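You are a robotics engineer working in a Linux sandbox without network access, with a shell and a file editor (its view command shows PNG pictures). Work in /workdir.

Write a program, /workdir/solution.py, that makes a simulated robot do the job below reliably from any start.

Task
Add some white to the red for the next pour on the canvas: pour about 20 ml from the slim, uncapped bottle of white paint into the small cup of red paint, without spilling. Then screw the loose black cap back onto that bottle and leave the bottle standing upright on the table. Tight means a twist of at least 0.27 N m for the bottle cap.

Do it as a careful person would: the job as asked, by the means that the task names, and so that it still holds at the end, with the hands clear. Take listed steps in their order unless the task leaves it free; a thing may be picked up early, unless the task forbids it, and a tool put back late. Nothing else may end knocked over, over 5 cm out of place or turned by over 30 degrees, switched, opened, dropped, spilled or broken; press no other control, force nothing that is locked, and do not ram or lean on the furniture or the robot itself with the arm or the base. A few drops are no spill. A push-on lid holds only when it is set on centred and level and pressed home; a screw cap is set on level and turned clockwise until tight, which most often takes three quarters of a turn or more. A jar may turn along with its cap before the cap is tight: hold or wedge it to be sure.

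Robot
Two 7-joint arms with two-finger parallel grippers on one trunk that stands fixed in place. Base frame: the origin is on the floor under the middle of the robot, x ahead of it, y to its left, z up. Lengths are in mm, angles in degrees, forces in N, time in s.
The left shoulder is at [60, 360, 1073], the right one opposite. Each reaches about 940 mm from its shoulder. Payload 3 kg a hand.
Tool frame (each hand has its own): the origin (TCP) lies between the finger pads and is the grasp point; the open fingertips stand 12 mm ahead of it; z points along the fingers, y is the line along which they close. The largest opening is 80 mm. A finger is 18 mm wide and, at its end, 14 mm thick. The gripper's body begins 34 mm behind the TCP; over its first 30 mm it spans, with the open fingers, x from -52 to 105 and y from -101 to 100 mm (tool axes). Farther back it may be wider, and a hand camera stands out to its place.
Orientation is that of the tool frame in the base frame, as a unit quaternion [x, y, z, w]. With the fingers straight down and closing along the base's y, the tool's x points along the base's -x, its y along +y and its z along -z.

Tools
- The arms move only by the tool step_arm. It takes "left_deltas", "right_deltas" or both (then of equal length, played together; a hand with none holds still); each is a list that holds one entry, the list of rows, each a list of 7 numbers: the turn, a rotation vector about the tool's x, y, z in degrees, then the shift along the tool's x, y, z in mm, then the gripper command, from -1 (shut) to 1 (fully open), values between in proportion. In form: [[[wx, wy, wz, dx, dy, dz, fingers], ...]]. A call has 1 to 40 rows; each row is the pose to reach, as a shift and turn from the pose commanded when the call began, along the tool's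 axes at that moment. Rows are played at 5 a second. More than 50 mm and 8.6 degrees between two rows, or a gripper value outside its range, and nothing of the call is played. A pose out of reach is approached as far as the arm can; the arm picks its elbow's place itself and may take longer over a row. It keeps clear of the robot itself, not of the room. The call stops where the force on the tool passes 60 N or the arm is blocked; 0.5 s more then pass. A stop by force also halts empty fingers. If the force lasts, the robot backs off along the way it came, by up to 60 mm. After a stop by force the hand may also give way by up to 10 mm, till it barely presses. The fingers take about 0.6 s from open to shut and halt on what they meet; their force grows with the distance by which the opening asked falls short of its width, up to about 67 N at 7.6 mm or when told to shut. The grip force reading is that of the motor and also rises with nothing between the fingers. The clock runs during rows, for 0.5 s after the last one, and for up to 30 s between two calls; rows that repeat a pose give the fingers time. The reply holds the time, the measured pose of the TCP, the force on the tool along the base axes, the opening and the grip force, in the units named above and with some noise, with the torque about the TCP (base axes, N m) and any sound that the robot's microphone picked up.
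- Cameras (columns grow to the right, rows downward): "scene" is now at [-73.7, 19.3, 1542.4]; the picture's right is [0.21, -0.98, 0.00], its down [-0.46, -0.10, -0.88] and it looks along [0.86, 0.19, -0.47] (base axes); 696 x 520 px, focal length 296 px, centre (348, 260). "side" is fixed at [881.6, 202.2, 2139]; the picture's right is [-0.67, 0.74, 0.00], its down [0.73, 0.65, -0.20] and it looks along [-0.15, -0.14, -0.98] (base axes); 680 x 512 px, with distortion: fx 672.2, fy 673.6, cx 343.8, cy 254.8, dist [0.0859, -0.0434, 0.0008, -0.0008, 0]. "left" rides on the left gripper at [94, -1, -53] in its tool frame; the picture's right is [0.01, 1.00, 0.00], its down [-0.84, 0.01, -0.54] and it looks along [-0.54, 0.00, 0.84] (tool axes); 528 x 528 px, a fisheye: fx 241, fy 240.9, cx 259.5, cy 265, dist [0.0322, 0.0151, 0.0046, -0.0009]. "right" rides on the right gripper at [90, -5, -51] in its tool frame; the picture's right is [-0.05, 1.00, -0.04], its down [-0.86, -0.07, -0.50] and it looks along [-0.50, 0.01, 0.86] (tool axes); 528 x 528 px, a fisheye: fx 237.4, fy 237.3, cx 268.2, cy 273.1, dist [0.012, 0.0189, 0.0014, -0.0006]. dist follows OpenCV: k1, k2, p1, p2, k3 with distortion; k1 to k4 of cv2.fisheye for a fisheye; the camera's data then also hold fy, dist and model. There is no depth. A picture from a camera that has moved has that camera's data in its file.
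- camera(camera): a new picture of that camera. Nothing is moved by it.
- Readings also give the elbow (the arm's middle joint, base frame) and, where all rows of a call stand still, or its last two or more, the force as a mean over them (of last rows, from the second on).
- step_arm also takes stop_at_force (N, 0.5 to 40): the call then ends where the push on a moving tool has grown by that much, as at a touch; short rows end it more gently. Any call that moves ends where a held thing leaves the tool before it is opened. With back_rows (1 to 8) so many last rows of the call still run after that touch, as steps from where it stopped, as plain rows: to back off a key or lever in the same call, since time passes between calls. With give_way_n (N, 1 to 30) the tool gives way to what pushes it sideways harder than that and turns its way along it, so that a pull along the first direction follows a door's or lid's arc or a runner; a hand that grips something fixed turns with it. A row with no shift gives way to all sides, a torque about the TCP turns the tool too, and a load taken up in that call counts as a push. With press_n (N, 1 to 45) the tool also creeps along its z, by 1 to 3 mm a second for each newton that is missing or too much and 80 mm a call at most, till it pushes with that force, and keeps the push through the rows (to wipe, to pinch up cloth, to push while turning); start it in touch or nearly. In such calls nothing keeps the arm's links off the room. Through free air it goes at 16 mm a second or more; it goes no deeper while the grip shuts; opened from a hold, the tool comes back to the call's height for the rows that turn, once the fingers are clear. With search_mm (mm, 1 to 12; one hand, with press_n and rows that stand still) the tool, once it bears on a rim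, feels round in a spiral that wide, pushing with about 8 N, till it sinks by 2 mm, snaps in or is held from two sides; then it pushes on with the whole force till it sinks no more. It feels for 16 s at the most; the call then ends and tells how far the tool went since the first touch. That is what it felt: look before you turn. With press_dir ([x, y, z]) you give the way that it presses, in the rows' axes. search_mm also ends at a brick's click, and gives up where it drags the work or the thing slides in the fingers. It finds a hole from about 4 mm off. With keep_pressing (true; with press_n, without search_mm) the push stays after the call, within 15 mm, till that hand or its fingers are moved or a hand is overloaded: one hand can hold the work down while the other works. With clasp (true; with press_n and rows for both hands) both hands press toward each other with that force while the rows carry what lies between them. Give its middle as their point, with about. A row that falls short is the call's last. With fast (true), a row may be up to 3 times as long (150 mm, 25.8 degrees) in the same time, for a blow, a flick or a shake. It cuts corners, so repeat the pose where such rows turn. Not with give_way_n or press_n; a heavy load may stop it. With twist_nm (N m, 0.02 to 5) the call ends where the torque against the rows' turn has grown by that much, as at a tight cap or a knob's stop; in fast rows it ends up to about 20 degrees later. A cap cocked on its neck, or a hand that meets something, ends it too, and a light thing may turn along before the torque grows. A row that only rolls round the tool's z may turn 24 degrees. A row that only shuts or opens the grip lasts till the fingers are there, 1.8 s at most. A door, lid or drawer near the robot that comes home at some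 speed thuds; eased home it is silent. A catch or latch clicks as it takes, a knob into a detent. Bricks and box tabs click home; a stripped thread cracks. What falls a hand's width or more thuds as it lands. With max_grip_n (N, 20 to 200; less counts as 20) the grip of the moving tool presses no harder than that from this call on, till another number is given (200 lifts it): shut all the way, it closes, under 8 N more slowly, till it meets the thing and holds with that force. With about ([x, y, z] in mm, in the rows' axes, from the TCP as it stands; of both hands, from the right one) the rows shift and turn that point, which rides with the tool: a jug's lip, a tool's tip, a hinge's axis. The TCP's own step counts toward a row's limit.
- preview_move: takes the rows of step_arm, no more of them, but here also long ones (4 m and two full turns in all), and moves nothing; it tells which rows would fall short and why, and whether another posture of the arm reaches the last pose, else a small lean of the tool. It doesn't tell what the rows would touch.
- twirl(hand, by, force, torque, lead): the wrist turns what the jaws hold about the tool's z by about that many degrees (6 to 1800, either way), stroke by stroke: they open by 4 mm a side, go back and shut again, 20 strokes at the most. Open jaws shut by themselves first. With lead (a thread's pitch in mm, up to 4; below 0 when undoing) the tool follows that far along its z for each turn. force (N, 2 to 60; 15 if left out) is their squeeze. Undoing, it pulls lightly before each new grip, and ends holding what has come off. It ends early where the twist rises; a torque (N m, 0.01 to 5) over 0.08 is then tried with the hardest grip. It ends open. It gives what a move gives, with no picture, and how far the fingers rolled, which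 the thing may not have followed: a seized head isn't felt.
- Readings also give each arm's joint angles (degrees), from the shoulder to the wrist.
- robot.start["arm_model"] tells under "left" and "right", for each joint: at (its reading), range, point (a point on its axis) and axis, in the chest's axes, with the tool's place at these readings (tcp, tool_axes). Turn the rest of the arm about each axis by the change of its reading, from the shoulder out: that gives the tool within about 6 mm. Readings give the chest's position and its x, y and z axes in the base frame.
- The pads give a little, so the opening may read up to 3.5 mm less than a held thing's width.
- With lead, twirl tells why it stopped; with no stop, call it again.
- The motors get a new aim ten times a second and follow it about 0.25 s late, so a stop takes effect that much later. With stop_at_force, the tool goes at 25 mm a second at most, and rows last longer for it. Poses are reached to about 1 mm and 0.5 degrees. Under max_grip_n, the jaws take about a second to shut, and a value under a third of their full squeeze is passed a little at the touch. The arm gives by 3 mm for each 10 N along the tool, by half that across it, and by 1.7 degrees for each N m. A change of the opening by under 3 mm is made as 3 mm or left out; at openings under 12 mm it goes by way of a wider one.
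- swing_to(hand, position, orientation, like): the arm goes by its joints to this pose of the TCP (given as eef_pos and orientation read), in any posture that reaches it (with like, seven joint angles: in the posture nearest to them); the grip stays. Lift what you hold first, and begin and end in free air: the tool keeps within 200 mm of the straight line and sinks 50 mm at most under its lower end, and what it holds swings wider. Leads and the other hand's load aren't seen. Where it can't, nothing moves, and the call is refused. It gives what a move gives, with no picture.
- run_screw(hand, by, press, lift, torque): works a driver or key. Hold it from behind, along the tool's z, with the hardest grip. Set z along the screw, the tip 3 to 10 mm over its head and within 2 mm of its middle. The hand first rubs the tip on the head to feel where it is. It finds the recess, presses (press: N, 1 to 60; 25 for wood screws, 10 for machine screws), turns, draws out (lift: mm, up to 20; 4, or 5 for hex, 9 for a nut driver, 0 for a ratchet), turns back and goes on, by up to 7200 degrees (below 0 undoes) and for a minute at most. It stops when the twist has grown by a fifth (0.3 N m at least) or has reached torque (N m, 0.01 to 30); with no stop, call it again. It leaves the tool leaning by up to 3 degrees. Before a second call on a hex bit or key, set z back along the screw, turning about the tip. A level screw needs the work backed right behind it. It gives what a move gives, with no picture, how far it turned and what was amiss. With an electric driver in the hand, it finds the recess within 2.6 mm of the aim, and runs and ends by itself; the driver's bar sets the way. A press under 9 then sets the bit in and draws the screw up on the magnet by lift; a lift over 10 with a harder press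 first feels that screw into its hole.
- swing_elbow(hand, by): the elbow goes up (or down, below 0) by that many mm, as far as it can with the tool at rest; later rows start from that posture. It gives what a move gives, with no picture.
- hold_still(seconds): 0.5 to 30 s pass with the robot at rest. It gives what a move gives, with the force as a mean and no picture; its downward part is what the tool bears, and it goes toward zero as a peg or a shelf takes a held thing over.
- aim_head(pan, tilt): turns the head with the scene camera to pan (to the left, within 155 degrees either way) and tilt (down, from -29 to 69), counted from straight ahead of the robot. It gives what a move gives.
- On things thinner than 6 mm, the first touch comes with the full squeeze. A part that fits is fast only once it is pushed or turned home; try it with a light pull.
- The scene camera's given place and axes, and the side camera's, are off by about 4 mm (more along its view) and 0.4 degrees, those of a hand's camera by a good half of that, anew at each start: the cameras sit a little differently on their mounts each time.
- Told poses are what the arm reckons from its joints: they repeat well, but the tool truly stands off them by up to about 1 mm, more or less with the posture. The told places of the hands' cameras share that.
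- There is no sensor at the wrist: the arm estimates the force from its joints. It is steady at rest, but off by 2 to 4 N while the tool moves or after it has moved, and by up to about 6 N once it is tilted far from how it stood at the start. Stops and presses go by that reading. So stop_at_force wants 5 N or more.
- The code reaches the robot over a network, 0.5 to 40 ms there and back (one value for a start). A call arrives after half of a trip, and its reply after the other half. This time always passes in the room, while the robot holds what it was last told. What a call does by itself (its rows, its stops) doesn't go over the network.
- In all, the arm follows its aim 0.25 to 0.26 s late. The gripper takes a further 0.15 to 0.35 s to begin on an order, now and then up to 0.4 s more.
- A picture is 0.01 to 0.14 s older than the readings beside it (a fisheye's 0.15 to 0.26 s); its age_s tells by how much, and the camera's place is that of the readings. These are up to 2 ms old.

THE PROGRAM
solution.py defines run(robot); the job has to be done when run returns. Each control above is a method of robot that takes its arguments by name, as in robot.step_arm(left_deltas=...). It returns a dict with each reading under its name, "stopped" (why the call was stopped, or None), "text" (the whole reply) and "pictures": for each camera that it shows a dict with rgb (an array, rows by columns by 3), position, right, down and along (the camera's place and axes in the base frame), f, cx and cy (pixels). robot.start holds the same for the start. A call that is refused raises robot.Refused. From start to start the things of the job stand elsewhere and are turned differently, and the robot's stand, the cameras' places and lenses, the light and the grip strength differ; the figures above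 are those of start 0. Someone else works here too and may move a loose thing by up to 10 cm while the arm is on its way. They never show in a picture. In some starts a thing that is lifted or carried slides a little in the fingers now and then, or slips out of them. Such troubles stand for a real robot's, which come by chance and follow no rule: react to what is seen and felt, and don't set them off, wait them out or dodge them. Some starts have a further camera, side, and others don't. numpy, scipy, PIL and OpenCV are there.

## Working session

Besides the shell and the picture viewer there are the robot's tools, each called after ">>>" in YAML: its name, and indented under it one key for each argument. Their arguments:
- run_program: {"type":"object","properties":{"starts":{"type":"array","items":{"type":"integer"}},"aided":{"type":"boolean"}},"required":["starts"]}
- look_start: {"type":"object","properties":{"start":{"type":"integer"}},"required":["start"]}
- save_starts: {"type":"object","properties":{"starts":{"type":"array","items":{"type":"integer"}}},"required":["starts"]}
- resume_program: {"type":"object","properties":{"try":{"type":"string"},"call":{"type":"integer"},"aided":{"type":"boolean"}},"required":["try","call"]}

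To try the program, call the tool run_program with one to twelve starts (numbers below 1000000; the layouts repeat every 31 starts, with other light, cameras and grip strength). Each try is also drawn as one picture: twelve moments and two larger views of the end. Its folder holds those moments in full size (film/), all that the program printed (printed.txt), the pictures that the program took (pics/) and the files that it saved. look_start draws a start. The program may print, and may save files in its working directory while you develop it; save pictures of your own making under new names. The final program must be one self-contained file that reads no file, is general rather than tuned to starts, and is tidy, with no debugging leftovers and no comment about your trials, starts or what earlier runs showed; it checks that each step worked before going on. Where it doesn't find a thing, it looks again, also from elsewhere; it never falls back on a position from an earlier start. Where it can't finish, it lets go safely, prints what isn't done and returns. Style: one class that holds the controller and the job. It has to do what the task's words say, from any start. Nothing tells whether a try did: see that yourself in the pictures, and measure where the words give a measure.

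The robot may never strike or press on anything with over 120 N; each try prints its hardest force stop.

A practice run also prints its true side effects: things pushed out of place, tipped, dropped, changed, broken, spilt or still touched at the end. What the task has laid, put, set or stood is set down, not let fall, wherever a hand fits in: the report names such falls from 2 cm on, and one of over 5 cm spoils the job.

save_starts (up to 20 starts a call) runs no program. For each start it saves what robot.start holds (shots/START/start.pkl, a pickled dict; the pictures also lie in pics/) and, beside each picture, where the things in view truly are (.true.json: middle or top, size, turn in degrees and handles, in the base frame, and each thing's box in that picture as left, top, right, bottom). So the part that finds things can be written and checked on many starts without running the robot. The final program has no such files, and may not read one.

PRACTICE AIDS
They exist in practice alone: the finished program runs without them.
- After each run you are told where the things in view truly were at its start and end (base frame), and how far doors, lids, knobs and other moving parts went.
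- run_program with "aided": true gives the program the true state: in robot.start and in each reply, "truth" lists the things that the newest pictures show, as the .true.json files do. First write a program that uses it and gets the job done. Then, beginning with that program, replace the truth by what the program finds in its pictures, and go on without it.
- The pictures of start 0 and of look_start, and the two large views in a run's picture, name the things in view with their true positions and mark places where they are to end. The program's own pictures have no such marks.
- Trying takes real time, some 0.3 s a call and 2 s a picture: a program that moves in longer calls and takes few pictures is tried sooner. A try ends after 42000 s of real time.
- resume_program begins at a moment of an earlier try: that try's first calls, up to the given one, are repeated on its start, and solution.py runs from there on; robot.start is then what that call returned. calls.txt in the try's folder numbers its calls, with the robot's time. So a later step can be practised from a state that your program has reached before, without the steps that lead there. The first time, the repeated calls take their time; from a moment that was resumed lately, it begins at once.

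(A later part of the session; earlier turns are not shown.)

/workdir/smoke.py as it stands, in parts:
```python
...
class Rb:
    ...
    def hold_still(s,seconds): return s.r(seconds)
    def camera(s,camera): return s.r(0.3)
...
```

View /workdir/end_40.png

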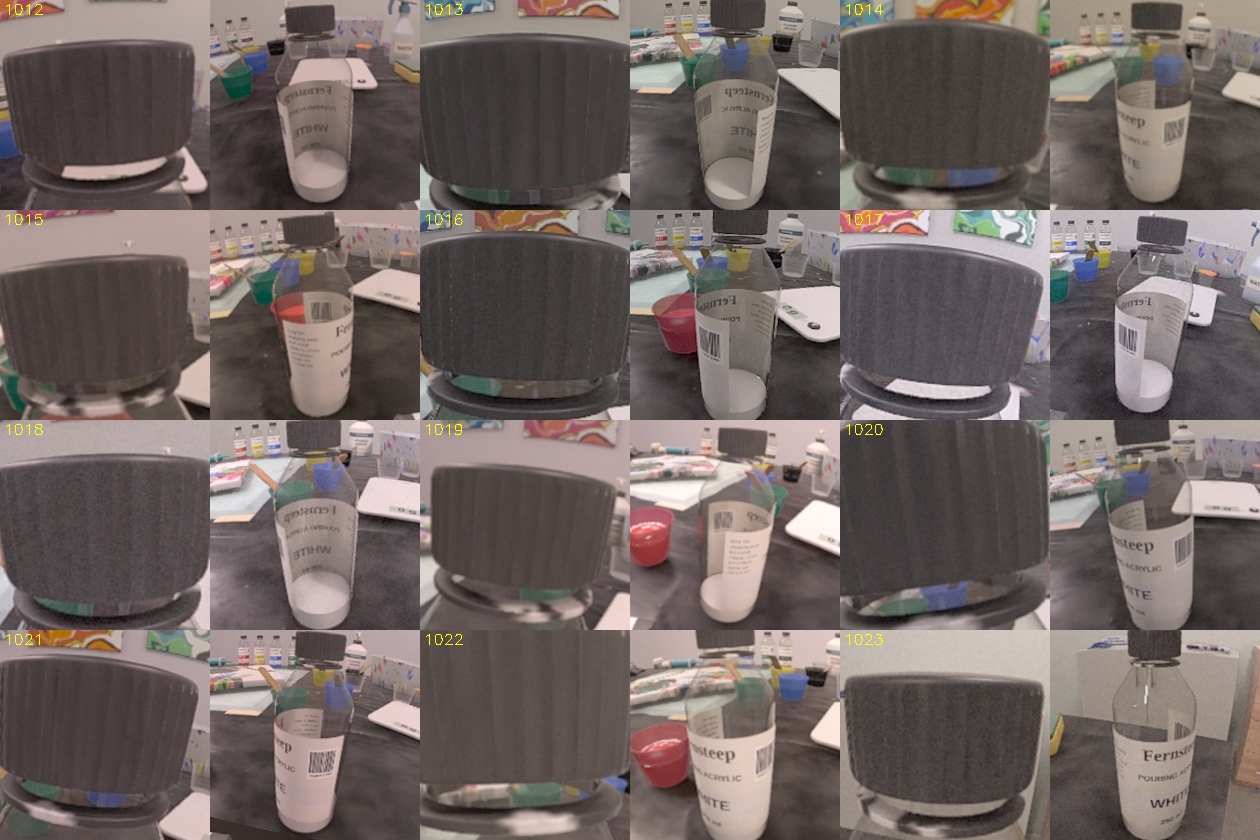

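>>> run_program:
  starts: [1024,1025,1026,1027,1028,1029,1030,1031,1032,1033,1034,1035]

```text
start 1024: the program ran to its end; ended at 268 s after 186 calls; force stops 0; side effects: none; picture: runs/041_start1024/film.png
truly, at the start (base frame, mm): white paint bottle middle [742.0, -72.0, 885.0], turned -102.0 degrees; red paint cup middle [704.0, 222.0, 835.0], turned 44.0 degrees; bottle cap middle [755.0, -220.0, 816.0], turned -73.0 degrees
truly, at the end (base frame, mm): white paint bottle middle [724.0, -1.0, 885.0], turned -95.0 degrees; red paint cup middle [704.0, 222.0, 835.0], turned 44.0 degrees
truly, parts that move: scale tare button slides from 0 (shut) to 2 (open) mm: -0 at the start, -0 to -0 on the way, -0 at the end; spray bottle trigger turns from 0 (shut) to 20 (open) degrees: -0 at the start, -0 to -0 on the way, -0 at the end
Done: about 19 ml poured, the cap is tight and the bottle stands.

start 1025: the program ran to its end; ended at 459 s after 352 calls; force stops 0; side effects: none; picture: runs/041_start1025/film.png
truly, at the start (base frame, mm): white paint bottle middle [828.0, 34.0, 879.0], turned 110.0 degrees; red paint cup middle [752.0, 157.0, 829.0], turned -95.0 degrees; bottle cap middle [745.0, -256.0, 811.0], turned -66.0 degrees; scale tare button middle [885.0, -324.0, 822.0], slid to -0.0 (shut 0.0, open 2.0)
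truly, at the end (base frame, mm): white paint bottle middle [711.0, 1.0, 879.0], turned 84.0 degrees; red paint cup middle [752.0, 157.0, 829.0], turned -95.0 degrees
truly, parts that move: scale tare button slides from 0 (shut) to 2 (open) mm: -0 at the start, -0 to -0 on the way, -0 at the end; spray bottle trigger turns from 0 (shut) to 20 (open) degrees: -0 at the start, -0 to -0 on the way, -0 at the end; orange pot lid turns from 0 (shut) to 130 (open) degrees: -0 at the start, -0 to -0 on the way, -0 at the end
Setback in pouring the white paint: the bottle has slid in the fingers
Setback in pouring the white paint: the bottle has slid in the fingers
Setback in pouring the white paint: the bottle has slid in the fingers
Done: about 18 ml poured, the cap is tight and the bottle stands.

start 1026: the program ran to its end; ended at 319 s after 254 calls; force stops 0; side effects: none; picture: runs/041_start1026/film.png
truly, at the start (base frame, mm): white paint bottle middle [762.0, -169.0, 870.0], turned -5.0 degrees; red paint cup middle [869.0, -4.0, 820.0], turned -41.0 degrees
truly, at the end (base frame, mm): white paint bottle middle [770.0, -43.0, 870.0], turned 0.0 degrees; red paint cup middle [869.0, -4.0, 820.0], turned -41.0 degrees
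truly, parts that move: scale tare button slides from 0 (shut) to 2 (open) mm: -0 at the start, -0 to -0 on the way, -0 at the end; spray bottle trigger turns from 0 (shut) to 20 (open) degrees: -0 at the start, -0 to -0 on the way, -0 at the end; orange pot lid turns from 0 (shut) to 130 (open) degrees: -0 at the start, -0 to -0 on the way, -0 at the end
Done: about 23 ml poured, the cap is tight and the bottle stands.

start 1027: the program ran to its end; ended at 1096 s after 1079 calls; force stops 0; side effects: bottle white/cap on the floor; picture: runs/041_start1027/film.png
truly, at the start (base frame, mm): white paint bottle middle [759.0, 28.0, 880.0], turned 160.0 degrees; red paint cup middle [885.0, 422.0, 830.0], turned -152.0 degrees; bottle cap middle [868.0, -77.0, 811.0], turned -57.0 degrees
truly, at the end (base frame, mm): white paint bottle middle [786.0, -90.0, 880.0], turned 174.0 degrees; red paint cup middle [885.0, 422.0, 830.0], turned -152.0 degrees
truly, parts that move: scale tare button slides from 0 (shut) to 2 (open) mm: -0 at the start, -0 to -0 on the way, -0 at the end; spray bottle trigger turns from 0 (shut) to 20 (open) degrees: -0 at the start, -0 to -0 on the way, -0 at the end; orange pot lid turns from 0 (shut) to 130 (open) degrees: -0 at the start, -0 to -0 on the way, -0 at the end
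Setback in screwing the cap on: the cap isn't to be seen
Setback in screwing the cap on: the cap isn't to be seen
Setback in screwing the cap on: the cap isn't to be seen
Setback in screwing the cap on: the bottle has slid in the fingers
Setback in screwing the cap on: the cap isn't to be seen
Setback in screwing the cap on: the cap isn't to be seen
Setback in screwing the cap on: the bottle has slid in the fingers
Setback in screwing the cap on: the cap isn't to be seen
Setback in screwing the cap on: the cap isn't to be seen
Setback in screwing the cap on: the cap isn't to be seen
Not done: screwing the cap on, seeing the capped bottle stand (about 19 ml poured).

start 1028: the program ran to its end; ended at 241 s after 176 calls; force stops 0; side effects: none; picture: runs/041_start1028/film.png
truly, at the start (base frame, mm): white paint bottle middle [677.0, 175.0, 883.0], turned 106.0 degrees; red paint cup middle [873.0, 321.0, 833.0], turned -35.0 degrees; bottle cap middle [766.0, -138.0, 815.0], turned -107.0 degrees
truly, at the end (base frame, mm): white paint bottle middle [725.0, 30.0, 883.0], turned 96.0 degrees; red paint cup middle [873.0, 321.0, 833.0], turned -35.0 degrees
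truly, parts that move: scale tare button slides from 0 (shut) to 2 (open) mm: -0 at the start, -0 to -0 on the way, -0 at the end; spray bottle trigger turns from 0 (shut) to 20 (open) degrees: -0 at the start, -0 to -0 on the way, -0 at the end; orange pot lid turns from 0 (shut) to 130 (open) degrees: -0 at the start, -0 to -0 on the way, -0 at the end
Done: about 20 ml poured, the cap is tight and the bottle stands.

start 1029: the program ran to its end; ended at 326 s after 244 calls; force stops 0; side effects: none; picture: runs/041_start1029/film.png
truly, at the start (base frame, mm): white paint bottle middle [757.0, 182.0, 883.0], turned 3.0 degrees; red paint cup middle [781.0, 342.0, 833.0], turned -62.0 degrees; bottle cap middle [789.0, -117.0, 815.0], turned -138.0 degrees
truly, at the end (base frame, mm): white paint bottle middle [712.0, 46.0, 883.0], turned -3.0 degrees; red paint cup middle [781.0, 342.0, 833.0], turned -62.0 degrees
truly, parts that move: scale tare button slides from 0 (shut) to 2 (open) mm: -0 at the start, -0 to -0 on the way, -0 at the end; spray bottle trigger turns from 0 (shut) to 20 (open) degrees: -0 at the start, -0 to -0 on the way, -0 at the end
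Setback in screwing the cap on: the bottle has slid in the fingers
Done: about 17 ml poured, the cap is tight and the bottle stands.

start 1030: the program ran to its end; ended at 255 s after 185 calls; force stops 0; side effects: none; picture: runs/041_start1030/film.png
truly, at the start (base frame, mm): white paint bottle middle [716.0, -233.0, 870.0], turned 72.0 degrees; red paint cup middle [903.0, 112.0, 819.0], turned -150.0 degrees
truly, at the end (base frame, mm): white paint bottle middle [755.0, -15.0, 870.0], turned 88.0 degrees; red paint cup middle [903.0, 112.0, 819.0], turned -150.0 degrees
truly, parts that move: scale tare button slides from 0 (shut) to 2 (open) mm: -0 at the start, -0 to -0 on the way, -0 at the end; spray bottle trigger turns from 0 (shut) to 20 (open) degrees: -0 at the start, -0 to -0 on the way, -0 at the end; orange pot lid turns from 0 (shut) to 130 (open) degrees: -0 at the start, -0 to -0 on the way, -0 at the end
Done: about 21 ml poured, the cap is tight and the bottle stands.

start 1031: the program ran to its end; ended at 547 s after 384 calls; force stops 0; side effects: none; picture: runs/041_start1031/film.png
truly, at the start (base frame, mm): white paint bottle middle [818.0, -37.0, 885.0], turned 143.0 degrees; red paint cup middle [742.0, 174.0, 835.0], turned 57.0 degrees; bottle cap middle [812.0, -190.0, 817.0], turned -116.0 degrees
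truly, at the end (base frame, mm): white paint bottle middle [747.0, -30.0, 885.0], turned 139.0 degrees; red paint cup middle [742.0, 174.0, 835.0], turned 57.0 degrees
truly, parts that move: scale tare button slides from 0 (shut) to 2 (open) mm: -0 at the start, -0 to -0 on the way, -0 at the end; spray bottle trigger turns from 0 (shut) to 20 (open) degrees: -0 at the start, -0 to -0 on the way, -0 at the end
Done: about 21 ml poured, the cap is tight and the bottle stands.

start 1032: the program ran to its end; ended at 263 s after 186 calls; force stops 0; side effects: none; picture: runs/041_start1032/film.png
truly, at the start (base frame, mm): white paint bottle middle [826.0, -55.0, 880.0], turned 169.0 degrees; red paint cup middle [770.0, 282.0, 830.0], turned 130.0 degrees; bottle cap middle [752.0, -156.0, 811.0], turned -141.0 degrees; scale tare button middle [914.0, -198.0, 822.0], slid to -0.0 (shut 0.0, open 2.0); sponge middle [954.0, -316.0, 820.0]
truly, at the end (base frame, mm): white paint bottle middle [710.0, 16.0, 880.0], turned -176.0 degrees; red paint cup middle [770.0, 282.0, 830.0], turned 130.0 degrees
truly, parts that move: scale tare button slides from 0 (shut) to 2 (open) mm: -0 at the start, -0 to -0 on the way, -0 at the end; spray bottle trigger turns from 0 (shut) to 20 (open) degrees: -0 at the start, -0 to -0 on the way, -0 at the end
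Done: about 20 ml poured, the cap is tight and the bottle stands.

start 1033: the program ran to its end; ended at 263 s after 192 calls; force stops 0; side effects: none; picture: runs/041_start1033/film.png
truly, at the start (base frame, mm): white paint bottle middle [669.0, -193.0, 868.0], turned -106.0 degrees; red paint cup middle [818.0, 385.0, 818.0], turned -105.0 degrees; green-tipped stir stick middle [905.0, 148.0, 840.0], turned 107.0 degrees; green paint cup middle [912.0, 125.0, 818.0], turned -95.0 degrees; bottle cap middle [769.0, -160.0, 800.0], turned -33.0 degrees
truly, at the end (base frame, mm): white paint bottle middle [726.0, 14.0, 868.0], turned -88.0 degrees; red paint cup middle [818.0, 385.0, 818.0], turned -105.0 degrees
truly, parts that move: scale tare button slides from 0 (shut) to 2 (open) mm: -0 at the start, -0 to -0 on the way, -0 at the end; spray bottle trigger turns from 0 (shut) to 20 (open) degrees: -0 at the start, -0 to -0 on the way, -0 at the end
Done: about 22 ml poured, the cap is tight and the bottle stands.

start 1034: the program ran to its end; ended at 263 s after 188 calls; force stops 0; side effects: none; picture: runs/041_start1034/film.png
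truly, at the start (base frame, mm): white paint bottle middle [710.0, 51.0, 871.0], turned 130.0 degrees; red paint cup middle [793.0, 80.0, 821.0], turned 126.0 degrees; bottle cap middle [765.0, -193.0, 803.0], turned -153.0 degrees
truly, at the end (base frame, mm): white paint bottle middle [740.0, -16.0, 871.0], turned 150.0 degrees; red paint cup middle [793.0, 80.0, 821.0], turned 126.0 degrees
truly, parts that move: scale tare button slides from 0 (shut) to 2 (open) mm: -0 at the start, -0 to -0 on the way, -0 at the end; spray bottle trigger turns from 0 (shut) to 20 (open) degrees: -0 at the start, -0 to -0 on the way, -0 at the end; orange pot lid turns from 0 (shut) to 130 (open) degrees: -0 at the start, -0 to -0 on the way, -0 at the end
Done: about 20 ml poured, the cap is tight and the bottle stands.

start 1035: the program ran to its end; ended at 444 s after 339 calls; force stops 0; side effects: none; picture: runs/041_start1035/film.png
truly, at the start (base frame, mm): white paint bottle middle [808.0, 112.0, 875.0], turned -19.0 degrees; red paint cup middle [765.0, 22.0, 824.0], turned -166.0 degrees
truly, at the end (base frame, mm): white paint bottle middle [785.0, -150.0, 875.0], turned -12.0 degrees; red paint cup middle [765.0, 22.0, 824.0], turned -166.0 degrees; bottle cap middle [785.0, -150.0, 947.0], turned 4.0 degrees
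truly, parts that move: scale tare button slides from 0 (shut) to 2 (open) mm: -0 at the start, -0 to -0 on the way, -0 at the end; spray bottle trigger turns from 0 (shut) to 20 (open) degrees: -0 at the start, -0 to -0 on the way, -0 at the end; orange pot lid turns from 0 (shut) to 130 (open) degrees: -0 at the start, -0 to -0 on the way, -0 at the end
Done: about 20 ml poured, the cap is tight and the bottle stands.
```

View /workdir/runs/041_start1027/film.png

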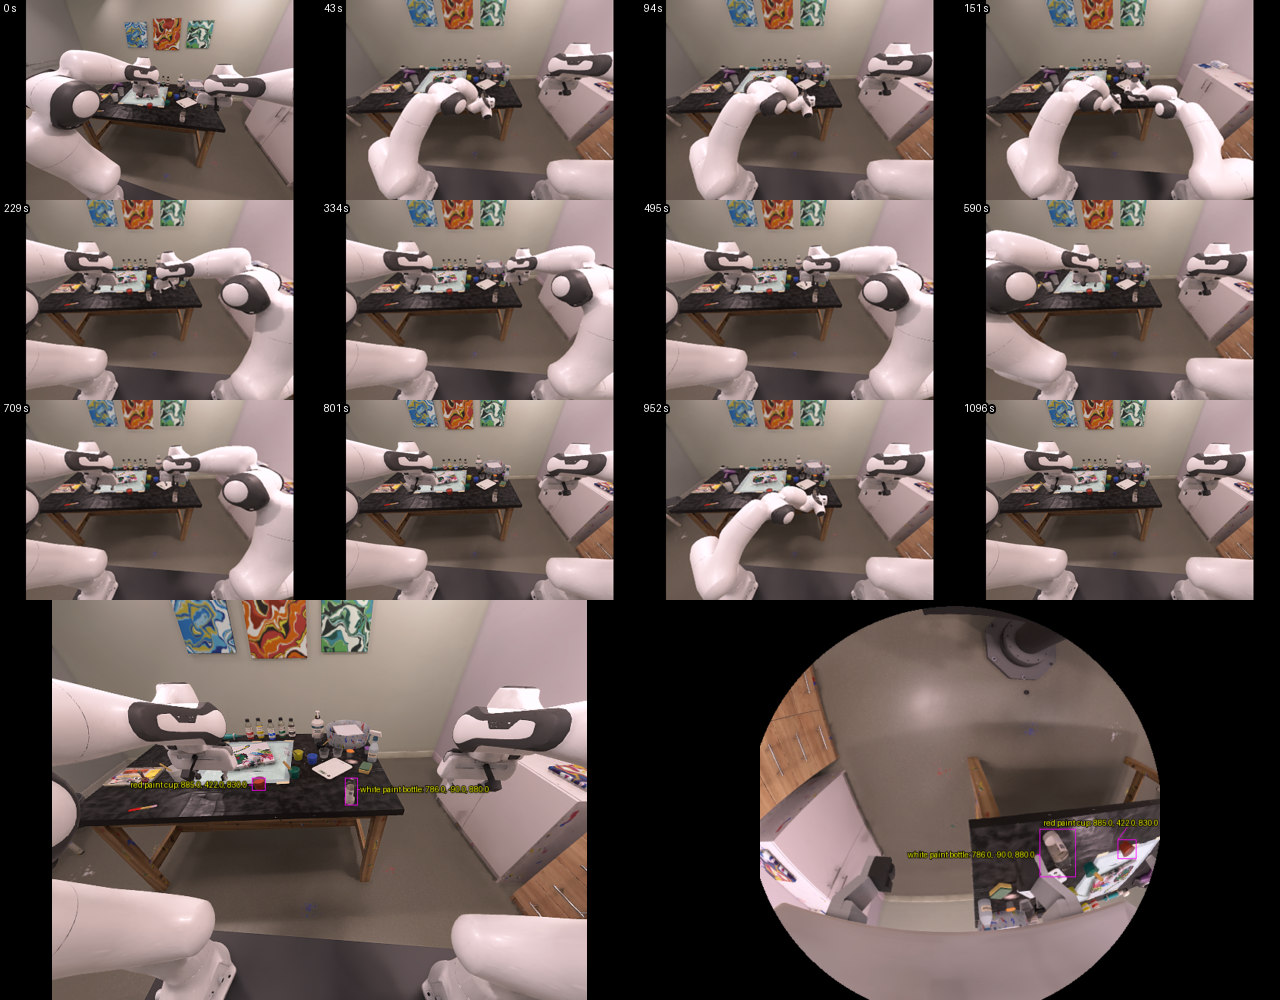

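```bash
cd /workdir && sed -n 105,215p runs/041_start1027/calls.txt | tr '\n' ';'; echo; ls runs/041_start1027/pics/*.png | xargs -n1 basename | sort -n | head -75 | tr '\n' ' '; echo; cat dev/trace.py; cat lg lc; cat src/n_look.py | sed -n '/def find_cap/,$p'
```

```text
105 113.3 s camera;106 113.3 s camera;107 114.5 s step_arm;108 115.5 s hold_still;109 115.5 s camera;110 115.5 s camera;111 116.7 s step_arm;112 117.7 s hold_still;113 117.7 s camera;114 117.7 s camera;115 119.1 s step_arm;116 120.1 s hold_still;117 120.1 s camera;118 123.2 s step_arm;119 124.2 s hold_still;120 124.2 s camera;121 126.3 s step_arm;122 127.9 s step_arm;123 131.3 s step_arm;124 132.3 s hold_still;125 132.3 s camera;126 134.9 s step_arm;127 135.9 s hold_still;128 135.9 s camera;129 135.9 s camera;130 135.9 s camera;131 142.2 s step_arm;132 143.7 s step_arm;133 144.7 s hold_still;134 144.7 s camera;135 144.7 s camera;136 146.9 s step_arm;137 147.6 s step_arm;138 150.9 s step_arm;139 151.6 s step_arm;140 152.3 s step_arm;141 153.0 s step_arm;142 153.7 s step_arm;143 156.1 s step_arm;144 158.4 s step_arm;145 160.1 s step_arm;146 162.5 s step_arm;147 163.8 s step_arm;148 168.7 s step_arm;149 169.7 s hold_still;150 169.7 s camera;151 169.8 s camera;152 169.8 s camera;153 171.0 s step_arm;154 172.0 s hold_still;155 172.0 s camera;156 172.0 s camera;157 172.0 s camera;158 173.7 s step_arm;159 174.7 s hold_still;160 174.7 s camera;161 174.7 s camera;162 174.7 s camera;163 176.8 s step_arm;164 177.8 s hold_still;165 177.8 s camera;166 177.8 s camera;167 177.8 s camera;168 179.4 s step_arm;169 180.4 s hold_still;170 180.4 s camera;171 180.4 s camera;172 180.4 s camera;173 182.7 s step_arm;174 183.7 s hold_still;175 183.7 s camera;176 183.7 s camera;177 183.7 s camera;178 186.2 s step_arm;179 187.5 s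 step_arm;180 188.4 s step_arm;181 189.3 s step_arm;182 190.4 s step_arm;183 191.4 s hold_still;184 191.4 s camera;185 192.8 s step_arm;186 194.9 s step_arm;187 197.3 s step_arm;188 200.6 s swing_to;189 202.3 s step_arm;190 203.3 s hold_still;191 203.3 s camera;192 205.0 s step_arm;193 207.9 s step_arm;194 208.9 s hold_still;195 208.9 s camera;196 210.9 s step_arm;197 211.9 s hold_still;198 211.9 s camera;199 213.8 s step_arm;200 214.8 s aim_head;201 215.8 s hold_still;202 215.8 s camera;203 220.1 s step_arm;204 221.1 s hold_still;205 221.1 s camera;206 221.1 s camera;207 221.1 s camera;208 222.8 s step_arm;209 223.8 s hold_still;210 223.8 s camera;211 223.8 s camera;212 223.8 s camera;213 225.9 s step_arm;214 226.9 s hold_still;215 226.9 s camera;
000_left.png 000_right.png 000_scene.png 000_side.png 003_left.png 008_right.png 011_right.png 016_scene.png 020_right.png 021_right.png 022_right.png 028_left.png 032_left.png 035_left.png 039_left.png 044_left.png 045_left.png 049_left.png 050_left.png 053_left.png 054_left.png 058_left.png 061_left.png 066_left.png 070_left.png 073_left.png 077_left.png 080_left.png 083_left.png 087_left.png 090_left.png 099_left.png 110_left.png 115_left.png 123_left.png 124_left.png 127_left.png 128_left.png 131_left.png 132_left.png 136_left.png 139_left.png 145_left.png 149_right.png 150_right.png 151_right.png 156_right.png 157_right.png 175_right.png 176_right.png 177_right.png 180_right.png 181_right.png 182_right.png 185_right.png 186_right.png 187_right.png 191_right.png 192_right.png 193_right.png 196_right.png 197_right.png 198_right.png 201_right.png 202_right.png 203_right.png 211_left.png 219_left.png 223_right.png 227_right.png 231_scene.png 234_right.png 235_right.png 236_right.png 239_right.png 


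import pickle, traceback, time, functools
_J = []; ATTEMPTS = 5
def _short(x):
    if isinstance(x, SimpleNamespace): return '<view>' if hasattr(x, 'rgb') else '{' + ' '.join(f'{k}={_short(v)}' for k, v in vars(x).items() if k != 'posture') + '}'
    if isinstance(x, np.ndarray): return '[' + ' '.join('%.1f' % v for v in x) + ']' if x.ndim == 1 and x.size < 8 else ('%.2f' % x if x.ndim == 0 else '<a>')
    if isinstance(x, (float, np.floating)): return '%.2f' % x
    if isinstance(x, (tuple, list)): return '(' + ' '.join(map(_short, x)) + ')' if len(x) < 5 else '<l>'
    return '<f>' if callable(x) else str(x)
def _log(*a):
    s = _J[0]; print(s.ncall, s.state['time_s'], *[_short(x) for x in a], file=s.logf, flush=True)
def _traced(f, enter, args=True):
    @functools.wraps(f)
    def g(*a, **k):
        s = _J[0]; b = [x for x in a if x is not s] if args else []
        if enter: _log('>', f.__name__, *b)
        s.stack.append(f.__name__)
        try: r = f(*a, **k)
        except Exception as e:
            if enter: _log('!', f.__name__, repr(e)[:200])
            raise
        finally: s.stack.pop()
        if r is not None or not enter: _log('  =', f.__name__, r)
        return r
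    return g
for _n in 'find_standing find_disc match_wires find_rim filled_share paint_level front_edge camera_offset'.split():
    globals()[_n] = _traced(globals()[_n], False)
for _n in 'plan_grasp plan_pour plan_stand plan_cap_rest see_cap check_cup sight_bottle check_grip'.split():
    setattr(PaintJob, _n, _traced(getattr(PaintJob, _n), False))
for _n in ('survey find_cap take_bottle grip_bottle stand_bottle move_bottle release_bottle let_go pour go_to_cup let_flow tip close_bottle take_cap '
           'feel_table touch_down turn_cap_over make_room steady_bottle clear_hand put_cap_down seat_cap tighten_cap leave_bottle gauge_paint find_onset regrip').split():
    setattr(PaintJob, _n, _traced(getattr(PaintJob, _n), True))
NAMES = dict(bottle='white paint bottle', cup='red paint cup', cap='bottle cap')
class Dev(PaintJob):
    def __init__(s, robot):
        s.T = {}; s.ncall = 0; s.meta = []; s.logf = open('log.txt', 'w'); s.stack = []; s.t0 = time.time(); _J[:] = [s]
        super().__init__(robot)
    def call(s, control, **kw):
        r = super().call(control, **kw); s.ncall += 1
        ex = [l[:130] for l in r['text'].split('\n') if l and (not l.startswith(('left', 'right', 'chest', 'head', 'time')) or 'hand' in l)]
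        if ex and control != 'camera':
            h = kw.get('hand') or ('left' if 'left_deltas' in kw else 'right'); _log('    ', control, str(ex), s.pose(h)[0], np.array(s.state[h + '_force']), s.gap(h))
        if control == 'camera':
            seen = [t['name'] for t in r.get('truth') or []]; s.T.update({t['name']: t for t in r.get('truth') or []}); cam = kw['camera']
            s.meta.append(dict(n=s.ncall, cam=cam, tag=s.stack[-1] if s.stack else '', stack=list(s.stack), truth=dict(s.T), seen=seen,
                               job={k: v for k, v in vars(s).items() if k in ('table', 'bottle', 'cup', 'cap', 'mouth', 'lean', 'grip_yaw', 'cap_on', 'holder', 'wrist_side', 'lifted', 'first_levels', 'poured')},
                               st={k: v for k, v in s.state.items() if k not in ('pictures', 'truth', 'text', 'arm_model')}))
            pickle.dump(s.meta, open('meta.pkl', 'wb'))
            _log('pic', len(s.meta), 'r%d' % (time.time() - s.t0), cam, *([s.pose(cam)[0], s.gap(cam)] if cam in HANDS else []),
                 *['%s%s t%s' % (k, s.T[n]['centre'], s.T[n]['tilt']) for k, n in NAMES.items() if n in seen])
        return r
    def map_table(s, views):
        super().map_table(views); _log('map', s.table, len(s.clutter), len(s.covered_spots), len(s.free_spots))
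        pickle.dump((s.table, s.clutter, s.covered_spots, s.free_spots, s.bottle, s.cup, s.camera_offsets, s.colour_casts), open('map.pkl', 'wb'))
    def gauge_paint(s, mouth):
        p = s.poured; super().gauge_paint(mouth); _log('GAUGE', p, s.poured, s.first_levels)
    def see_neck(s):
        s.stack.append('see_neck')
        try: w = super().see_neck()
        finally: s.stack.pop()
        _log('NECK', np.degrees(np.arccos(s.hand_frame('left')[1][2, 2]))); return w
def run(robot):
    j = Dev(robot); t0 = time.time()
    try: j.do(); _log('real', time.time() - t0)
    except Exception: traceback.print_exc(limit=-3); _log(traceback.format_exc())
#!/bin/bash
# lg run start [grep pattern]
cat /workdir/runs/$(printf %03d $1)_start$2/log.txt | grep -v "check_grip None\|sight_bottle None" | sed "s/the force on the tool changed by as much as was asked; the commanded pose[^]]*\]/FORCE/; s/\.00\?\b//g" | grep -E "${3:-.}" | cut -c1-${W:-160}
#!/bin/bash
# lc run start from-pattern lines
W=260 /workdir/lg $1 $2 | sed -n "/$3/,\$p" | grep -v "match_wires\|plan_cap_grasp\|touch_down\|check_grip" | sed 's/cup\[[^]]*\] t0 *//; s/ r[0-9]* / /' | awk '/ pic /{k=$0; sub(/^[^[]*/,"",k); if(k==p) next; p=k} {print}' | cut -c1-${W:-150} | head -${4:-50}
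    def find_cap(self):
        """Look for the cap from above: first where it was, then along the table's front. Sightings add up."""
        areas = SEARCH_AREAS if self.cap is None else [self.cap, *SEARCH_AREAS]
        self.cap, best, sightings = None, 0.25, []
        for area in map(self.on_table, areas):
            bearing, shoulder = self.bearing("right", area), self.on_table(self.arms["right"].points[0])
            above = shoulder + min(apart(area, shoulder) - 60, 670) * heading(bearing) + 250 * UP
            if self.play("right", self.line("right", above, down_tool(bearing), 45, 8)):
                raise RuntimeError("the right hand met something on its way over the table")
            top, score, _ = find_disc(self.look("right", shots=3), area + CAP_HEIGHT * UP, 170)
            if self.behind_edge(top) > 0 and apart(top, self.bottle) > 38:
                sightings.append((top, score))
                total = 0.15 + sum(sure - 0.15 for place, sure in sightings if apart(place, top) < 6)
                if total > best:
                    self.cap, best = self.on_table(top), total
            if best > 0.38:
                break

    def sight_bottle(self, hand, strict=True):
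        """Check from the level hand that the bottle stands where it is thought to, and refine that place."""
        view = self.look(hand)
        fits = [find_bottle([view], self.bottle + grid(steps, steps, [0]), tries)
                for steps, tries in (([0], 1), ([-4, 0, 4], 1), (np.arange(-108, 109, 4), 3))]
        foot, score = max(fits, key=lambda fit: fit[1] - 0.2 * (apart(fit[0], self.bottle) > 12))
        near = apart(foot, self.bottle) < 20
        if near and score > 0.35:
            self.bottle = self.on_table(foot)
        elif strict and not (near and score > 0.15):
            raise RuntimeError("the bottle doesn't stand where it was seen")

    def see_cap(self, view, guess, span, held=False):
        """The middle of the cap's rim in the hand's frame, near the guess; None where it isn't seen."""
        rim = guess
        for stage in (((6, span, 7, 0), (1.5, 0.5, 0.5, 1)), ((6, 3, 1, 0), (0.5, 0.25, 0.25, 1))):
            wires = cap_wires(view.place[2] - rim[2], held)
            pose, score = match_wires(view, wires, [guess[0], *rim[1:], 0], [stage], faint=0.06, dark_inside=True)
            rim = pose[:3]
        return rim if score > 0.5 else None

    def see_mouth(self, hand, spans, view=None):
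        """The mouth and the lean of the bottle between the fingers, in the hand's frame; None where it isn't seen."""
        view = seen_from(view or self.look(hand), *self.hand_frame(hand))
        if self.cap_on:
            rim = self.see_cap(view, self.mouth - CAP_HOME * UP, spans[1])
            return None if rim is None else (rim + CAP_HOME * UP, 0.0)
        stages = [((*spans, 0), (2, 0.7, 0.7, 1)), ((2, 0.5, 1, 4), (1, 0.5, 0.5, 2)),
                  ((0.5, 0.25, 0.25, 1), (0.25, 0.25, 0.25, 0.5))]
        fits = []
        for change in (0, 4, -4, 8, -8):
            fits.append(match_wires(view, bottle_wires(), [*self.mouth, self.lean + change], stages))
            if fits[-1][1] > 0.55:
                break
        pose, score = max(fits, key=lambda fit: fit[1])
        return (pose[:3], pose[3]) if score > 0.45 else None
```

```bash
cd /workdir && cp -r src src_041 && cp solution.py solution_041.py && (cat src/*.py dev/trace.py; echo "ATTEMPTS = 1") > solution.py && cat src/m_job.py
```

```text
# ---------------------------------------------------------------- the job

class PaintJob:
    """The controller and the job. A step that can't be done raises RuntimeError."""

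    def __init__(self, robot):
        self.robot = robot
        self.state = dict(robot.start)
        self.arms = {hand: make_arm(robot.start, hand) for hand in HANDS}
        self.aim = {hand: self.pose(hand) for hand in HANDS}
        self.opening = {hand: 80.0 for hand in HANDS}
        self.camera_offsets, self.colour_casts = {}, {}

        self.table, self.table_readings = None, []  # the height of its top, and what close looks have told of it
        self.edge = None  # a point on its front edge, and the direction onto it
        self.bottle = self.cup = self.cap = None  # the middles of their feet, where they last stood
        self.clutter = []  # upright cylinders (x, y, top, radius)
        self.covered_spots = self.free_spots = None
        self.doubted = []  # places at which the bottle was seen, but not got hold of

        self.holder = None  # the hand that holds the bottle
        self.wrist_side = self.grip_yaw = None
        self.mouth, self.lean = USUAL_MOUTH, 0.0  # the held bottle's place and forward lean in the hand's frame
        self.lifted = False
        self.first_levels = {}  # of the paint in the bottle, by the height that they were seen from
        self.portions = 0
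        self.poured, self.gauged = 0.0, False  # what has run out, and whether the level has been read since
        self.cap_room = NARROW_ROOM  # how far from the lying cap the bottle has to stand
        self.cap_lean = 0  # at which the hand that has the cap holds it level
        self.cap_on = False

    # ------------------------------------------------------------ moving

    def call(self, control, **arguments):
        reply = getattr(self.robot, control)(**arguments)
        self.state.update(reply)
        return reply

    def pose(self, hand):
        return (np.array(self.state[hand + "_eef_pos"]),
                Rotation.from_quat(self.state[hand + "_orientation"]).as_matrix())

    def hand_frame(self, hand):
        """The TCP, and axes that point ahead, to the left and up while the hand holds the bottle upright."""
        place, tool = self.pose(hand)
        return place, tool @ level_tool(0).T

    def joints(self, hand):
        return np.array(self.state[hand + "_joint angles"])

    def gap(self, hand):
        return self.state[hand + "_finger_gap"]

    def off_aim(self, hand, pose):
        """How far the hand stands from a pose, in mm and in degrees."""
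        place, tool = self.pose(hand)
        return np.linalg.norm(place - pose[0]), np.degrees(Rotation.from_matrix(tool.T @ pose[1]).magnitude())

    def play(self, hand, poses, **options):
        """Go through the poses, a row each. Returns why the motion stopped early, or None."""
        for first in range(0, len(poses), 40):
            chunk = poses[first:first + 40]
            origin, axes = self.aim[hand]
            rows = [[*np.degrees(Rotation.from_matrix(axes.T @ tool).as_rotvec()).tolist(),
                     *(axes.T @ (place - origin)).tolist(), float(self.opening[hand]) / 40 - 1]
                    for place, tool in chunk]
            stopped = self.call("step_arm", **{hand + "_deltas": [rows]}, **options)["stopped"]
            shift, angle = self.off_aim(hand, chunk[-1])
            self.aim[hand] = self.pose(hand) if stopped or shift > 2.5 or angle > 1.2 else chunk[-1]
            if stopped:
                return stopped
        return None

    def line(self, hand, place, tool, step, swing):
        origin, axes = self.aim[hand]
        twist = Rotation.from_matrix(axes.T @ (axes if tool is None else tool)).as_rotvec()
        count = int(max(np.linalg.norm(place - origin) / step, np.degrees(np.linalg.norm(twist)) / swing)) + 1
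        shares = np.convolve(np.ones(count), np.ones(min(count, 3))).cumsum()
        return [(origin + s * (place - origin), axes @ Rotation.from_rotvec(s * twist).as_matrix())
                for s in shares / shares[-1]]

    def follow(self, hand, poses):
        """Play poses that lead through free air."""
        stopped = self.play(hand, poses)
        shift, angle = self.off_aim(hand, poses[-1])
        if stopped or shift > 8 or angle > 3:
            raise RuntimeError(f"the {hand} hand didn't get where it was sent ({stopped or 'out of reach'})")

    def move(self, hand, place, tool=None, step=35.0, swing=6.0):
        self.follow(hand, self.line(hand, place, tool, step, swing))

    def shift(self, hand, by, step=35.0):
        self.move(hand, self.aim[hand][0] + by, step=step)

    def settle(self, hand, place, tool):
        """Go to a pose, and take out what the arm misses it by."""
        self.move(hand, place, tool, step=15)
        for _ in range(3):
            if self.off_aim(hand, (place, tool))[0] < 0.6:
                break
            self.play(hand, [(self.aim[hand][0] + 0.8 * (place - self.pose(hand)[0]), tool)])

    def touch_down(self, hand, depth):
        """Lower the hand till it meets something, by this much at most. Returns whether it did."""
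        place, tool = self.aim[hand]
        steps = np.linspace(0, depth, int(depth / 2) + 2)[1:]
        return self.play(hand, [(place - s * UP, tool) for s in steps], stop_at_force=6) is not None

    def swing(self, hand, place, tool, posture):
        reply = self.call("swing_to", hand=hand, position=place.tolist(), like=posture.tolist(),
                          orientation=Rotation.from_matrix(tool).as_quat().tolist())
        self.aim[hand] = self.pose(hand)
        if reply["stopped"] or self.off_aim(hand, (place, tool))[0] > 10:
            raise RuntimeError(f"the {hand} arm didn't get where it was swung ({reply['stopped']})")

    def fingers(self, hand, opening, force=FULL_GRIP):
        self.opening[hand] = min(opening, 80.0)
        self.play(hand, [self.aim[hand]] * 2, max_grip_n=force)

    def release(self, hand):
        """Open a little, by stages, so that nothing that clings to a pad is flung."""
        for opening in self.gap(hand) + np.array([4, 7.5, 11, 16]):
            self.fingers(hand, opening)

    def hover(self, hand, place, yaw=0.0):
        """Bring the empty hand to a place high over the table, fingers down."""
        arm, place, tool = self.arms[hand], np.array(place, float), down_tool(yaw)
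        if self.aim[hand][1][2, 2] < -0.7:
            self.move(hand, place, tool, step=45, swing=8)
        else:
            posture, _ = arm_reach(arm, np.array([[0.0, 0, 0, 110, 0, 70, 0]]), place[None], tool[None])
            self.swing(hand, place, tool, posture[0])

    def rise(self, hand, height):
        """Go straight up, unless the hand is that high over the table already."""
        missing = self.table + height - self.aim[hand][0][2]
        if missing > 5:
            self.play(hand, self.line(hand, self.aim[hand][0] + missing * UP, None, 30, 6))

    def park(self, hand):
        self.hover(hand, [500, 420 * self.arms[hand].mirror, 1130])

    # ------------------------------------------------------------ planning

    def posts(self, *names):
        """The named things and the clutter, as upright cylinders."""
        sizes = {"bottle": (BOTTLE_HEIGHT + 5, BOTTLE_RADIUS), "cup": (CUP_HEIGHT, CUP_RADIUS),
                 "cap": (CAP_HEIGHT, CAP_RADIUS)}
        return self.clutter + [(*getattr(self, name)[:2], self.table + sizes[name][0], sizes[name][1])
                               for name in names if getattr(self, name) is not None]

    def bearing(self, hand, place):
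        return azimuth(place - self.arms[hand].points[0])

    def level_posture(self, hand, place, side):
        """A rough posture for level fingers; side tells which way the wrist is bent."""
        base = -self.arms[hand].mirror * self.bearing(hand, place)
        return np.array([base + 10 * side, 45, 0, 100, -125 * side, 60, -25 * side])

    def down_posture(self, hand, place, yaw):
        mirror, bearing = self.arms[hand].mirror, self.bearing(hand, place)
        return np.array([-mirror * bearing, 35, 0, 80, 0, 65, mirror * (yaw - bearing)])

    def rate(self, hand, postures, paths, posts):
        """For each path of poses: its least slack in the joints, its least room, and its first posture."""
        arm, joints = self.arms[hand], np.array(postures, float)
        slack = room = np.full(len(paths), 999.0)
        first = None
        for poses in zip(*paths):
            joints, spare = arm_reach(arm, joints, np.array([p[0] for p in poses]), np.array([p[1] for p in poses]))
            first = joints if first is None else first
            balls = arm_balls(arm, joints)
            over_table = (balls[..., 2] - balls[..., 3]).min(1) - self.table
            slack = np.minimum(slack, spare)
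            room = np.minimum(room, np.where(over_table < 0, over_table, room_left(balls, posts)))
        return slack, room, first

    @staticmethod
    def merit(slack, room):
        """Above zero for a path that can be taken; it rises with both margins till they are ample."""
        return np.minimum(np.minimum(1.5 * (slack - 7), room - 3), 25)

    def plan_grasp(self, hand, side):
        """The best way for level fingers to come at the bottle."""
        bends = np.arange(14.0, 92.0, 4.0)
        yaws = self.bearing(hand, self.bottle) + self.arms[hand].mirror * side * bends
        grip = self.bottle + GRIP_HEIGHT * UP
        paths = [[(grip - back * heading(yaw) + lift * UP, level_tool(yaw)) for back, lift in
                  [(STAND_OFF, OVERHEAD), (STAND_OFF, 0), (60, 0), (30, 0), (0, 0), (0, CARRY_HEIGHT)]] for yaw in yaws]
        slack, room, first = self.rate(hand, [self.level_posture(hand, grip, side)] * len(paths), paths,
                                       self.posts("cup", "cap"))
        merit = self.merit(slack, room)
        best = np.argmax(merit - 0.05 * np.abs(bends - 36))
        return SimpleNamespace(merit=merit[best], hand=hand, side=side, yaw=yaws[best], posture=first[best])

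    def pour_pose(self, plan, tilt, lift=0.0):
        """The tool's pose with the bottle tipped by tilt and its lip over the cup."""
        ahead = heading(plan.way)
        upright = turn(UP, plan.yaw) @ turn([0, 1, 0], -self.lean)
        frame = turn(np.cross(UP, ahead), tilt) @ upright
        lip = self.mouth + upright.T @ ahead * NECK_RADIUS
        over_rim = np.interp(tilt, [0, 45, 70, 85, 100], [190, 108, 58, 38, 33]) + plan.lift + lift
        short = np.interp(tilt, [0, LOOK_TILT], [80, 6])
        return self.cup + (CUP_HEIGHT + over_rim) * UP - short * ahead - frame @ lip, frame @ level_tool(0)

    def plan_pour(self, side):
        """The best way for the left hand to tip the bottle so that its own camera looks into the cup."""
        bearing = self.bearing("left", self.cup)
        plans = [SimpleNamespace(yaw=bearing + side * bend, way=bearing + side * bend - slant, tilt=0.0,
                                 lift=max(0, slant - 70), cost=0.05 * abs(bend - 38) + 0.4 * (slant - 50))
                 for bend in range(18, 64, 5) for slant in (50, 56, 62, 70, 80)]
        paths = [[self.pour_pose(plan, tilt) for tilt in np.linspace(0, LAST_TILT, 9)] for plan in plans]
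        slack, room, _ = self.rate("left", [self.level_posture("left", self.cup, side)] * len(paths), paths,
                                   self.posts("cup"))
        for plan, merit in zip(plans, self.merit(slack, room + 10)):
            plan.merit = merit
        return max(plans, key=lambda plan: (plan.merit > 0, plan.merit - plan.cost))

    def from_above(self, spots):
        """The merit of bringing the right hand straight down over a bottle on each of these spots."""
        paths = [[(spot + lift * UP, down_tool(0)) for lift in (OVERHEAD, BOTTLE_HEIGHT)] for spot in spots]
        slack, _, _ = self.rate("right", [self.down_posture("right", spot, 0) for spot in spots], paths, [])
        return self.merit(slack, np.inf)

    def from_the_side(self, hand, side, spots, posts):
        """For each spot, the merit and the yaw of the best way for the level hand to hold the bottle there."""
        yaws = self.bearing(hand, spots)[:, None] + self.arms[hand].mirror * side * np.array([38, 22, 54])
        paths = [[(spot + (GRIP_HEIGHT + lift) * UP - back * heading(yaw), level_tool(yaw))
                  for back, lift in [(0, CARRY_HEIGHT), (0, 0), (45, 0), (STAND_OFF, 0)]]
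                 for spot, choices in zip(spots, yaws) for yaw in choices]
        slack, room, _ = self.rate(hand, [self.level_posture(hand, path[0][0], side) for path in paths], paths, posts)
        merit = self.merit(slack, room - 10).reshape(yaws.shape)
        return merit.max(1), yaws[np.arange(len(spots)), merit.argmax(1)]

    def plan_stand(self, hand, side, purpose):
        """The best free spot for this hand to stand the bottle on.

        The purpose is to "screw" the cap on there, to "wait" while the cap is picked up, or to "regrasp" the
        bottle with the left hand. A spot that also suits the screwing is preferred.
        """
        spots = self.free_spots[apart(self.free_spots, self.cup) > 90]
        if not len(spots):
            raise RuntimeError("there is no free spot on the table to stand the bottle on")
        screwing, posts = self.from_above(spots), self.posts("cup")
        merits = [screwing] if purpose == "screw" else []
        if purpose != "screw" and self.cap is not None:
            spare = apart(spots, self.cap) - (self.cap_room if purpose == "wait" else 50)
            merits.append(np.maximum(0.4 * spare, 0.03 * spare))
            posts += [(*self.cap[:2], self.table + (400 if purpose == "wait" else CAP_HEIGHT), 25)]
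        if purpose == "regrasp":
            merits.append(self.from_the_side("left", 1, spots, posts)[0])
        merit, yaws = self.from_the_side(hand, side, spots, posts)
        merit = np.min(merits + [merit], 0)
        both = np.minimum(merit, screwing)
        cost = np.abs(spots[:, 1]) / 100 + np.maximum(90 - self.behind_edge(spots), 0) / 10
        best = np.argmax(np.where(both > 0, both + 50, merit) - cost)
        return SimpleNamespace(merit=merit[best], spot=spots[best], yaw=yaws[best])

    def plan_hold(self):
        """The best grasp for the left hand, with all that it is to do with the bottle in mind."""
        plans = [self.plan_grasp("left", side) for side in (1, -1)]
        for plan in plans:
            plan.merit = min(plan.merit, self.plan_pour(plan.side).merit,
                             self.plan_stand("left", plan.side, "screw").merit)
            if plan.merit > 3:
                return plan
        return max(plans, key=lambda plan: plan.merit)

    def over_cap(self, hand, place):
        """Where the hand begins its way down to a cap at this place."""
        return place + OVERHEAD * UP - 30 * heading(self.bearing(hand, place))

    def plan_cap_grasp(self, hand, place, fixed_lean=None, alone=False):
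        """The best yaw and lean for the hand to come down on a cap; it leans only where it must to reach."""
        bearing = self.bearing(hand, place)
        ways = [(range(-90, 166, 15), [0]), ((-30, 0, 30), (10, 18))]
        if hand == "right":
            ways.append(((-155, 155), (-15, -25, -35)))
        options = [(bearing + yaw, lean) for yaws, leans in ways for yaw in yaws for lean in leans
                   if fixed_lean in (None, lean)]
        posts = self.posts("bottle", "cup")
        if self.holder:
            balls = arm_balls(self.arms["left"], self.joints("left")[None])[0, :-2]
            posts += [(x, y, z + radius, radius) for x, y, z, radius in balls]
        stops = (self.over_cap(hand, place), place + 120 * UP, place + 60 * UP, place + CAP_HEIGHT * UP)
        paths = [[(stop, down_tool(*option)) for stop in stops] for option in options]
        slack, room, _ = self.rate(hand, [self.down_posture(hand, place, yaw) for yaw, _ in options], paths,
                                   [] if alone else posts)
        merit, costs = self.merit(slack, room + 5), []
        for yaw, lean in options:
            tips = place + 35 * heading(np.array([yaw - 90, yaw + 90]))[:, None]
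            crowding = 25 - apart(tips, self.covered_spots).min(initial=25)
            costs.append(0.03 * abs(yaw - 45) + crowding + (18 + 0.3 * abs(lean) if lean else 0))
        best = np.argmax(np.where(merit > 0, merit - costs, merit - 100))
        return SimpleNamespace(merit=merit[best], place=place, yaw=options[best][0], lean=options[best][1])

    def plan_cap_rest(self, hand, lean=None):
        """The best way for this hand to put the cap down so that the right hand can come straight down on it."""
        def worth(plan):
            again = self.plan_cap_grasp("right", plan.place)
            merit = min(plan.merit, again.merit, 12)
            return merit > 0, not again.lean, merit - apart(plan.place, self.cap) / 100 - abs(plan.lean) / 10

        spots = self.free_spots[(apart(self.free_spots, self.bottle) > 105) & (apart(self.free_spots, self.cup) > 90)]
        plans = [self.plan_cap_grasp(hand, spot, lean) for spot in [self.cap, *spots[::len(spots) // 50 + 1]]]
        plans = [plan for plan in plans if plan.merit > -3]
        if not plans:
            raise RuntimeError("there is no room to put the cap down")
        return max(plans, key=worth)
```

>>> run_program:
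  starts: [1027]
  aided: true

```text
start 1027: the program ran to its end; ended at 380 s after 265 calls; force stops 0; side effects: none; picture: runs/042_start1027/film.png
truly, at the start (base frame, mm): white paint bottle middle [759.0, 28.0, 880.0], turned 160.0 degrees; red paint cup middle [885.0, 422.0, 830.0], turned -152.0 degrees; bottle cap middle [868.0, -77.0, 811.0], turned -57.0 degrees
truly, at the end (base frame, mm): white paint bottle middle [785.0, -90.0, 880.0], turned 170.0 degrees; red paint cup middle [885.0, 422.0, 830.0], turned -152.0 degrees
truly, parts that move: scale tare button slides from 0 (shut) to 2 (open) mm: -0 at the start, -0 to -0 on the way, -0 at the end; spray bottle trigger turns from 0 (shut) to 20 (open) degrees: -0 at the start, -0 to -0 on the way, -0 at the end; orange pot lid turns from 0 (shut) to 130 (open) degrees: -0 at the start, -0 to -0 on the way, -0 at the end
Done: about 20 ml poured, the cap is tight and the bottle stands.
```

```bash
cd /workdir && cp solution_041.py solution.py; W=230 ./lc 42 1027 "> take_cap" 40; diff <(head -150 runs/041_start1027/calls.txt | cut -d' ' -f1,4) <(head -150 runs/042_start1027/calls.txt| cut -d' ' -f1,4) | head
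```

```text
122 130 > take_cap
122 130 > find_cap
125 133.6 pic 39 right [691.2 -139.2 1053.2] 80 bottle[786, 182, 880] t0 cap[868, -77, 811] t0
127 133.6   = find_disc ([870 -78 818.9] 0.47 False)
131 142.5 pic 42 right [868.2 -77.3 922.4] 80 bottle[786, 182, 880] t0 cap[868, -77, 811] t0
132 142.5   = find_disc ([868 -77 818.9] 0.46 False)
132 142.5 > feel_table right [868 -77 803.5] <a>
136 149.4      step_arm ["stopped in row 14 (right hand): FORCE [868.2 -77 818.9] [-0.6 0.8 0.2] 56
136 149.4   = feel_table True
143 158.6 > put_cap_down right
143 158.6   = plan_cap_rest {merit=25 place=[800 -105 803.5] yaw=174.01 lean=-25}
146 164      step_arm ['stopped in row 5 (right hand): the held thing left the tool; the commanded pose is now the measured one'] [800.8 -105.4 848.6] [0.2 -1.4 0.4] 24.80
147 165.3   = take_cap False
147 165.3 > take_cap
148 167.4 > find_cap
151 173.4 pic 44 right [692.7 -142 1053.9] 79.80 bottle[786, 182, 880] t0 cap[819, -111, 811] t0
153 173.4   = find_disc ([821 -112 818.9] 0.62 False)
157 178.2 pic 47 right [820.8 -112 924.1] 79.80 bottle[786, 182, 880] t0 cap[819, -111, 811] t0
158 178.2   = find_disc ([820 -110 818.9] 0.70 False)
158 178.2 > feel_table right [820 -110 803.5] <a>
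160 183.9      step_arm ["stopped in row 15 (right hand): FORCE [820.2 -110.7 816.3] [-0.8 -2.4 0.7] 55.80
160 183.9   = feel_table True
164 190.7      step_arm ['heard: thud', 'stopped in row 4 (right hand): the held thing left the tool; the commanded pose is now the measured one'] [802.9 -115.6 976.1] [0 -1.5 0] 9.80
165 192.2   = take_cap False
165 192.2 > take_cap
166 193.3 > find_cap
169 196 pic 49 right [696.2 -150.2 1053.5] 80 bottle[786, 182, 880] t0 cap[828, -99, 811] t0
171 196   = find_disc ([829 -100 818.9] 0.63 False)
175 201 pic 52 right [829 -99.7 923.3] 80 bottle[786, 182, 880] t0 cap[828, -99, 811] t0
176 201   = find_disc ([829 -98 818.9] 0.70 False)
176 201 > feel_table right [829 -98 803.5] <a>
178 206.6      step_arm ["stopped in row 15 (right hand): FORCE [828.7 -98 817.5] [-0.4 -0.8 1.6] 56
178 206.6   = feel_table True
182 213.7 > put_cap_down right
182 213.7   = plan_cap_rest {merit=25 place=[800 -105 803.5] yaw=49.01 lean=10}
185 218.8 > feel_table right [800 -105 803.5] <a>
190 224.5      step_arm ["stopped in row 12 (right hand): FORCE [800.5 -104.5 821.2] [-2.2 -0.1 0.3] 29.80
190 224.5   = feel_table True
195 231.1   = take_cap False
195 231.1 > take_cap
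37,85c37,85
< 37 hold_still
< 38 camera
< 39 camera
< 40 step_arm
< 41 hold_still
< 42 camera
< 43 camera
< 44 step_arm
< 45 hold_still
```

```bash
cd /workdir && cat > solution.py <<'E'
def show(r, tag):
    t=[(x['name'],x['centre'],x.get('tilt')) for x in r.get('truth') or [] if 'cap' in x['name']]
    print(tag, r.get('time_s'), r.get('right_eef_pos'), r.get('right_orientation'), r.get('right_finger_gap'), r.get('right_finger_force'), r.get('stopped'), [l for l in (r.get('text') or '').split('\n') if 'heard' in l], t)
def run(robot):
    show(robot.start,'start')
    for i in range(5):
        show(robot.camera(camera='right'),'cam')
        robot.hold_still(seconds=0.5)
E
```

```text
(no output)
```

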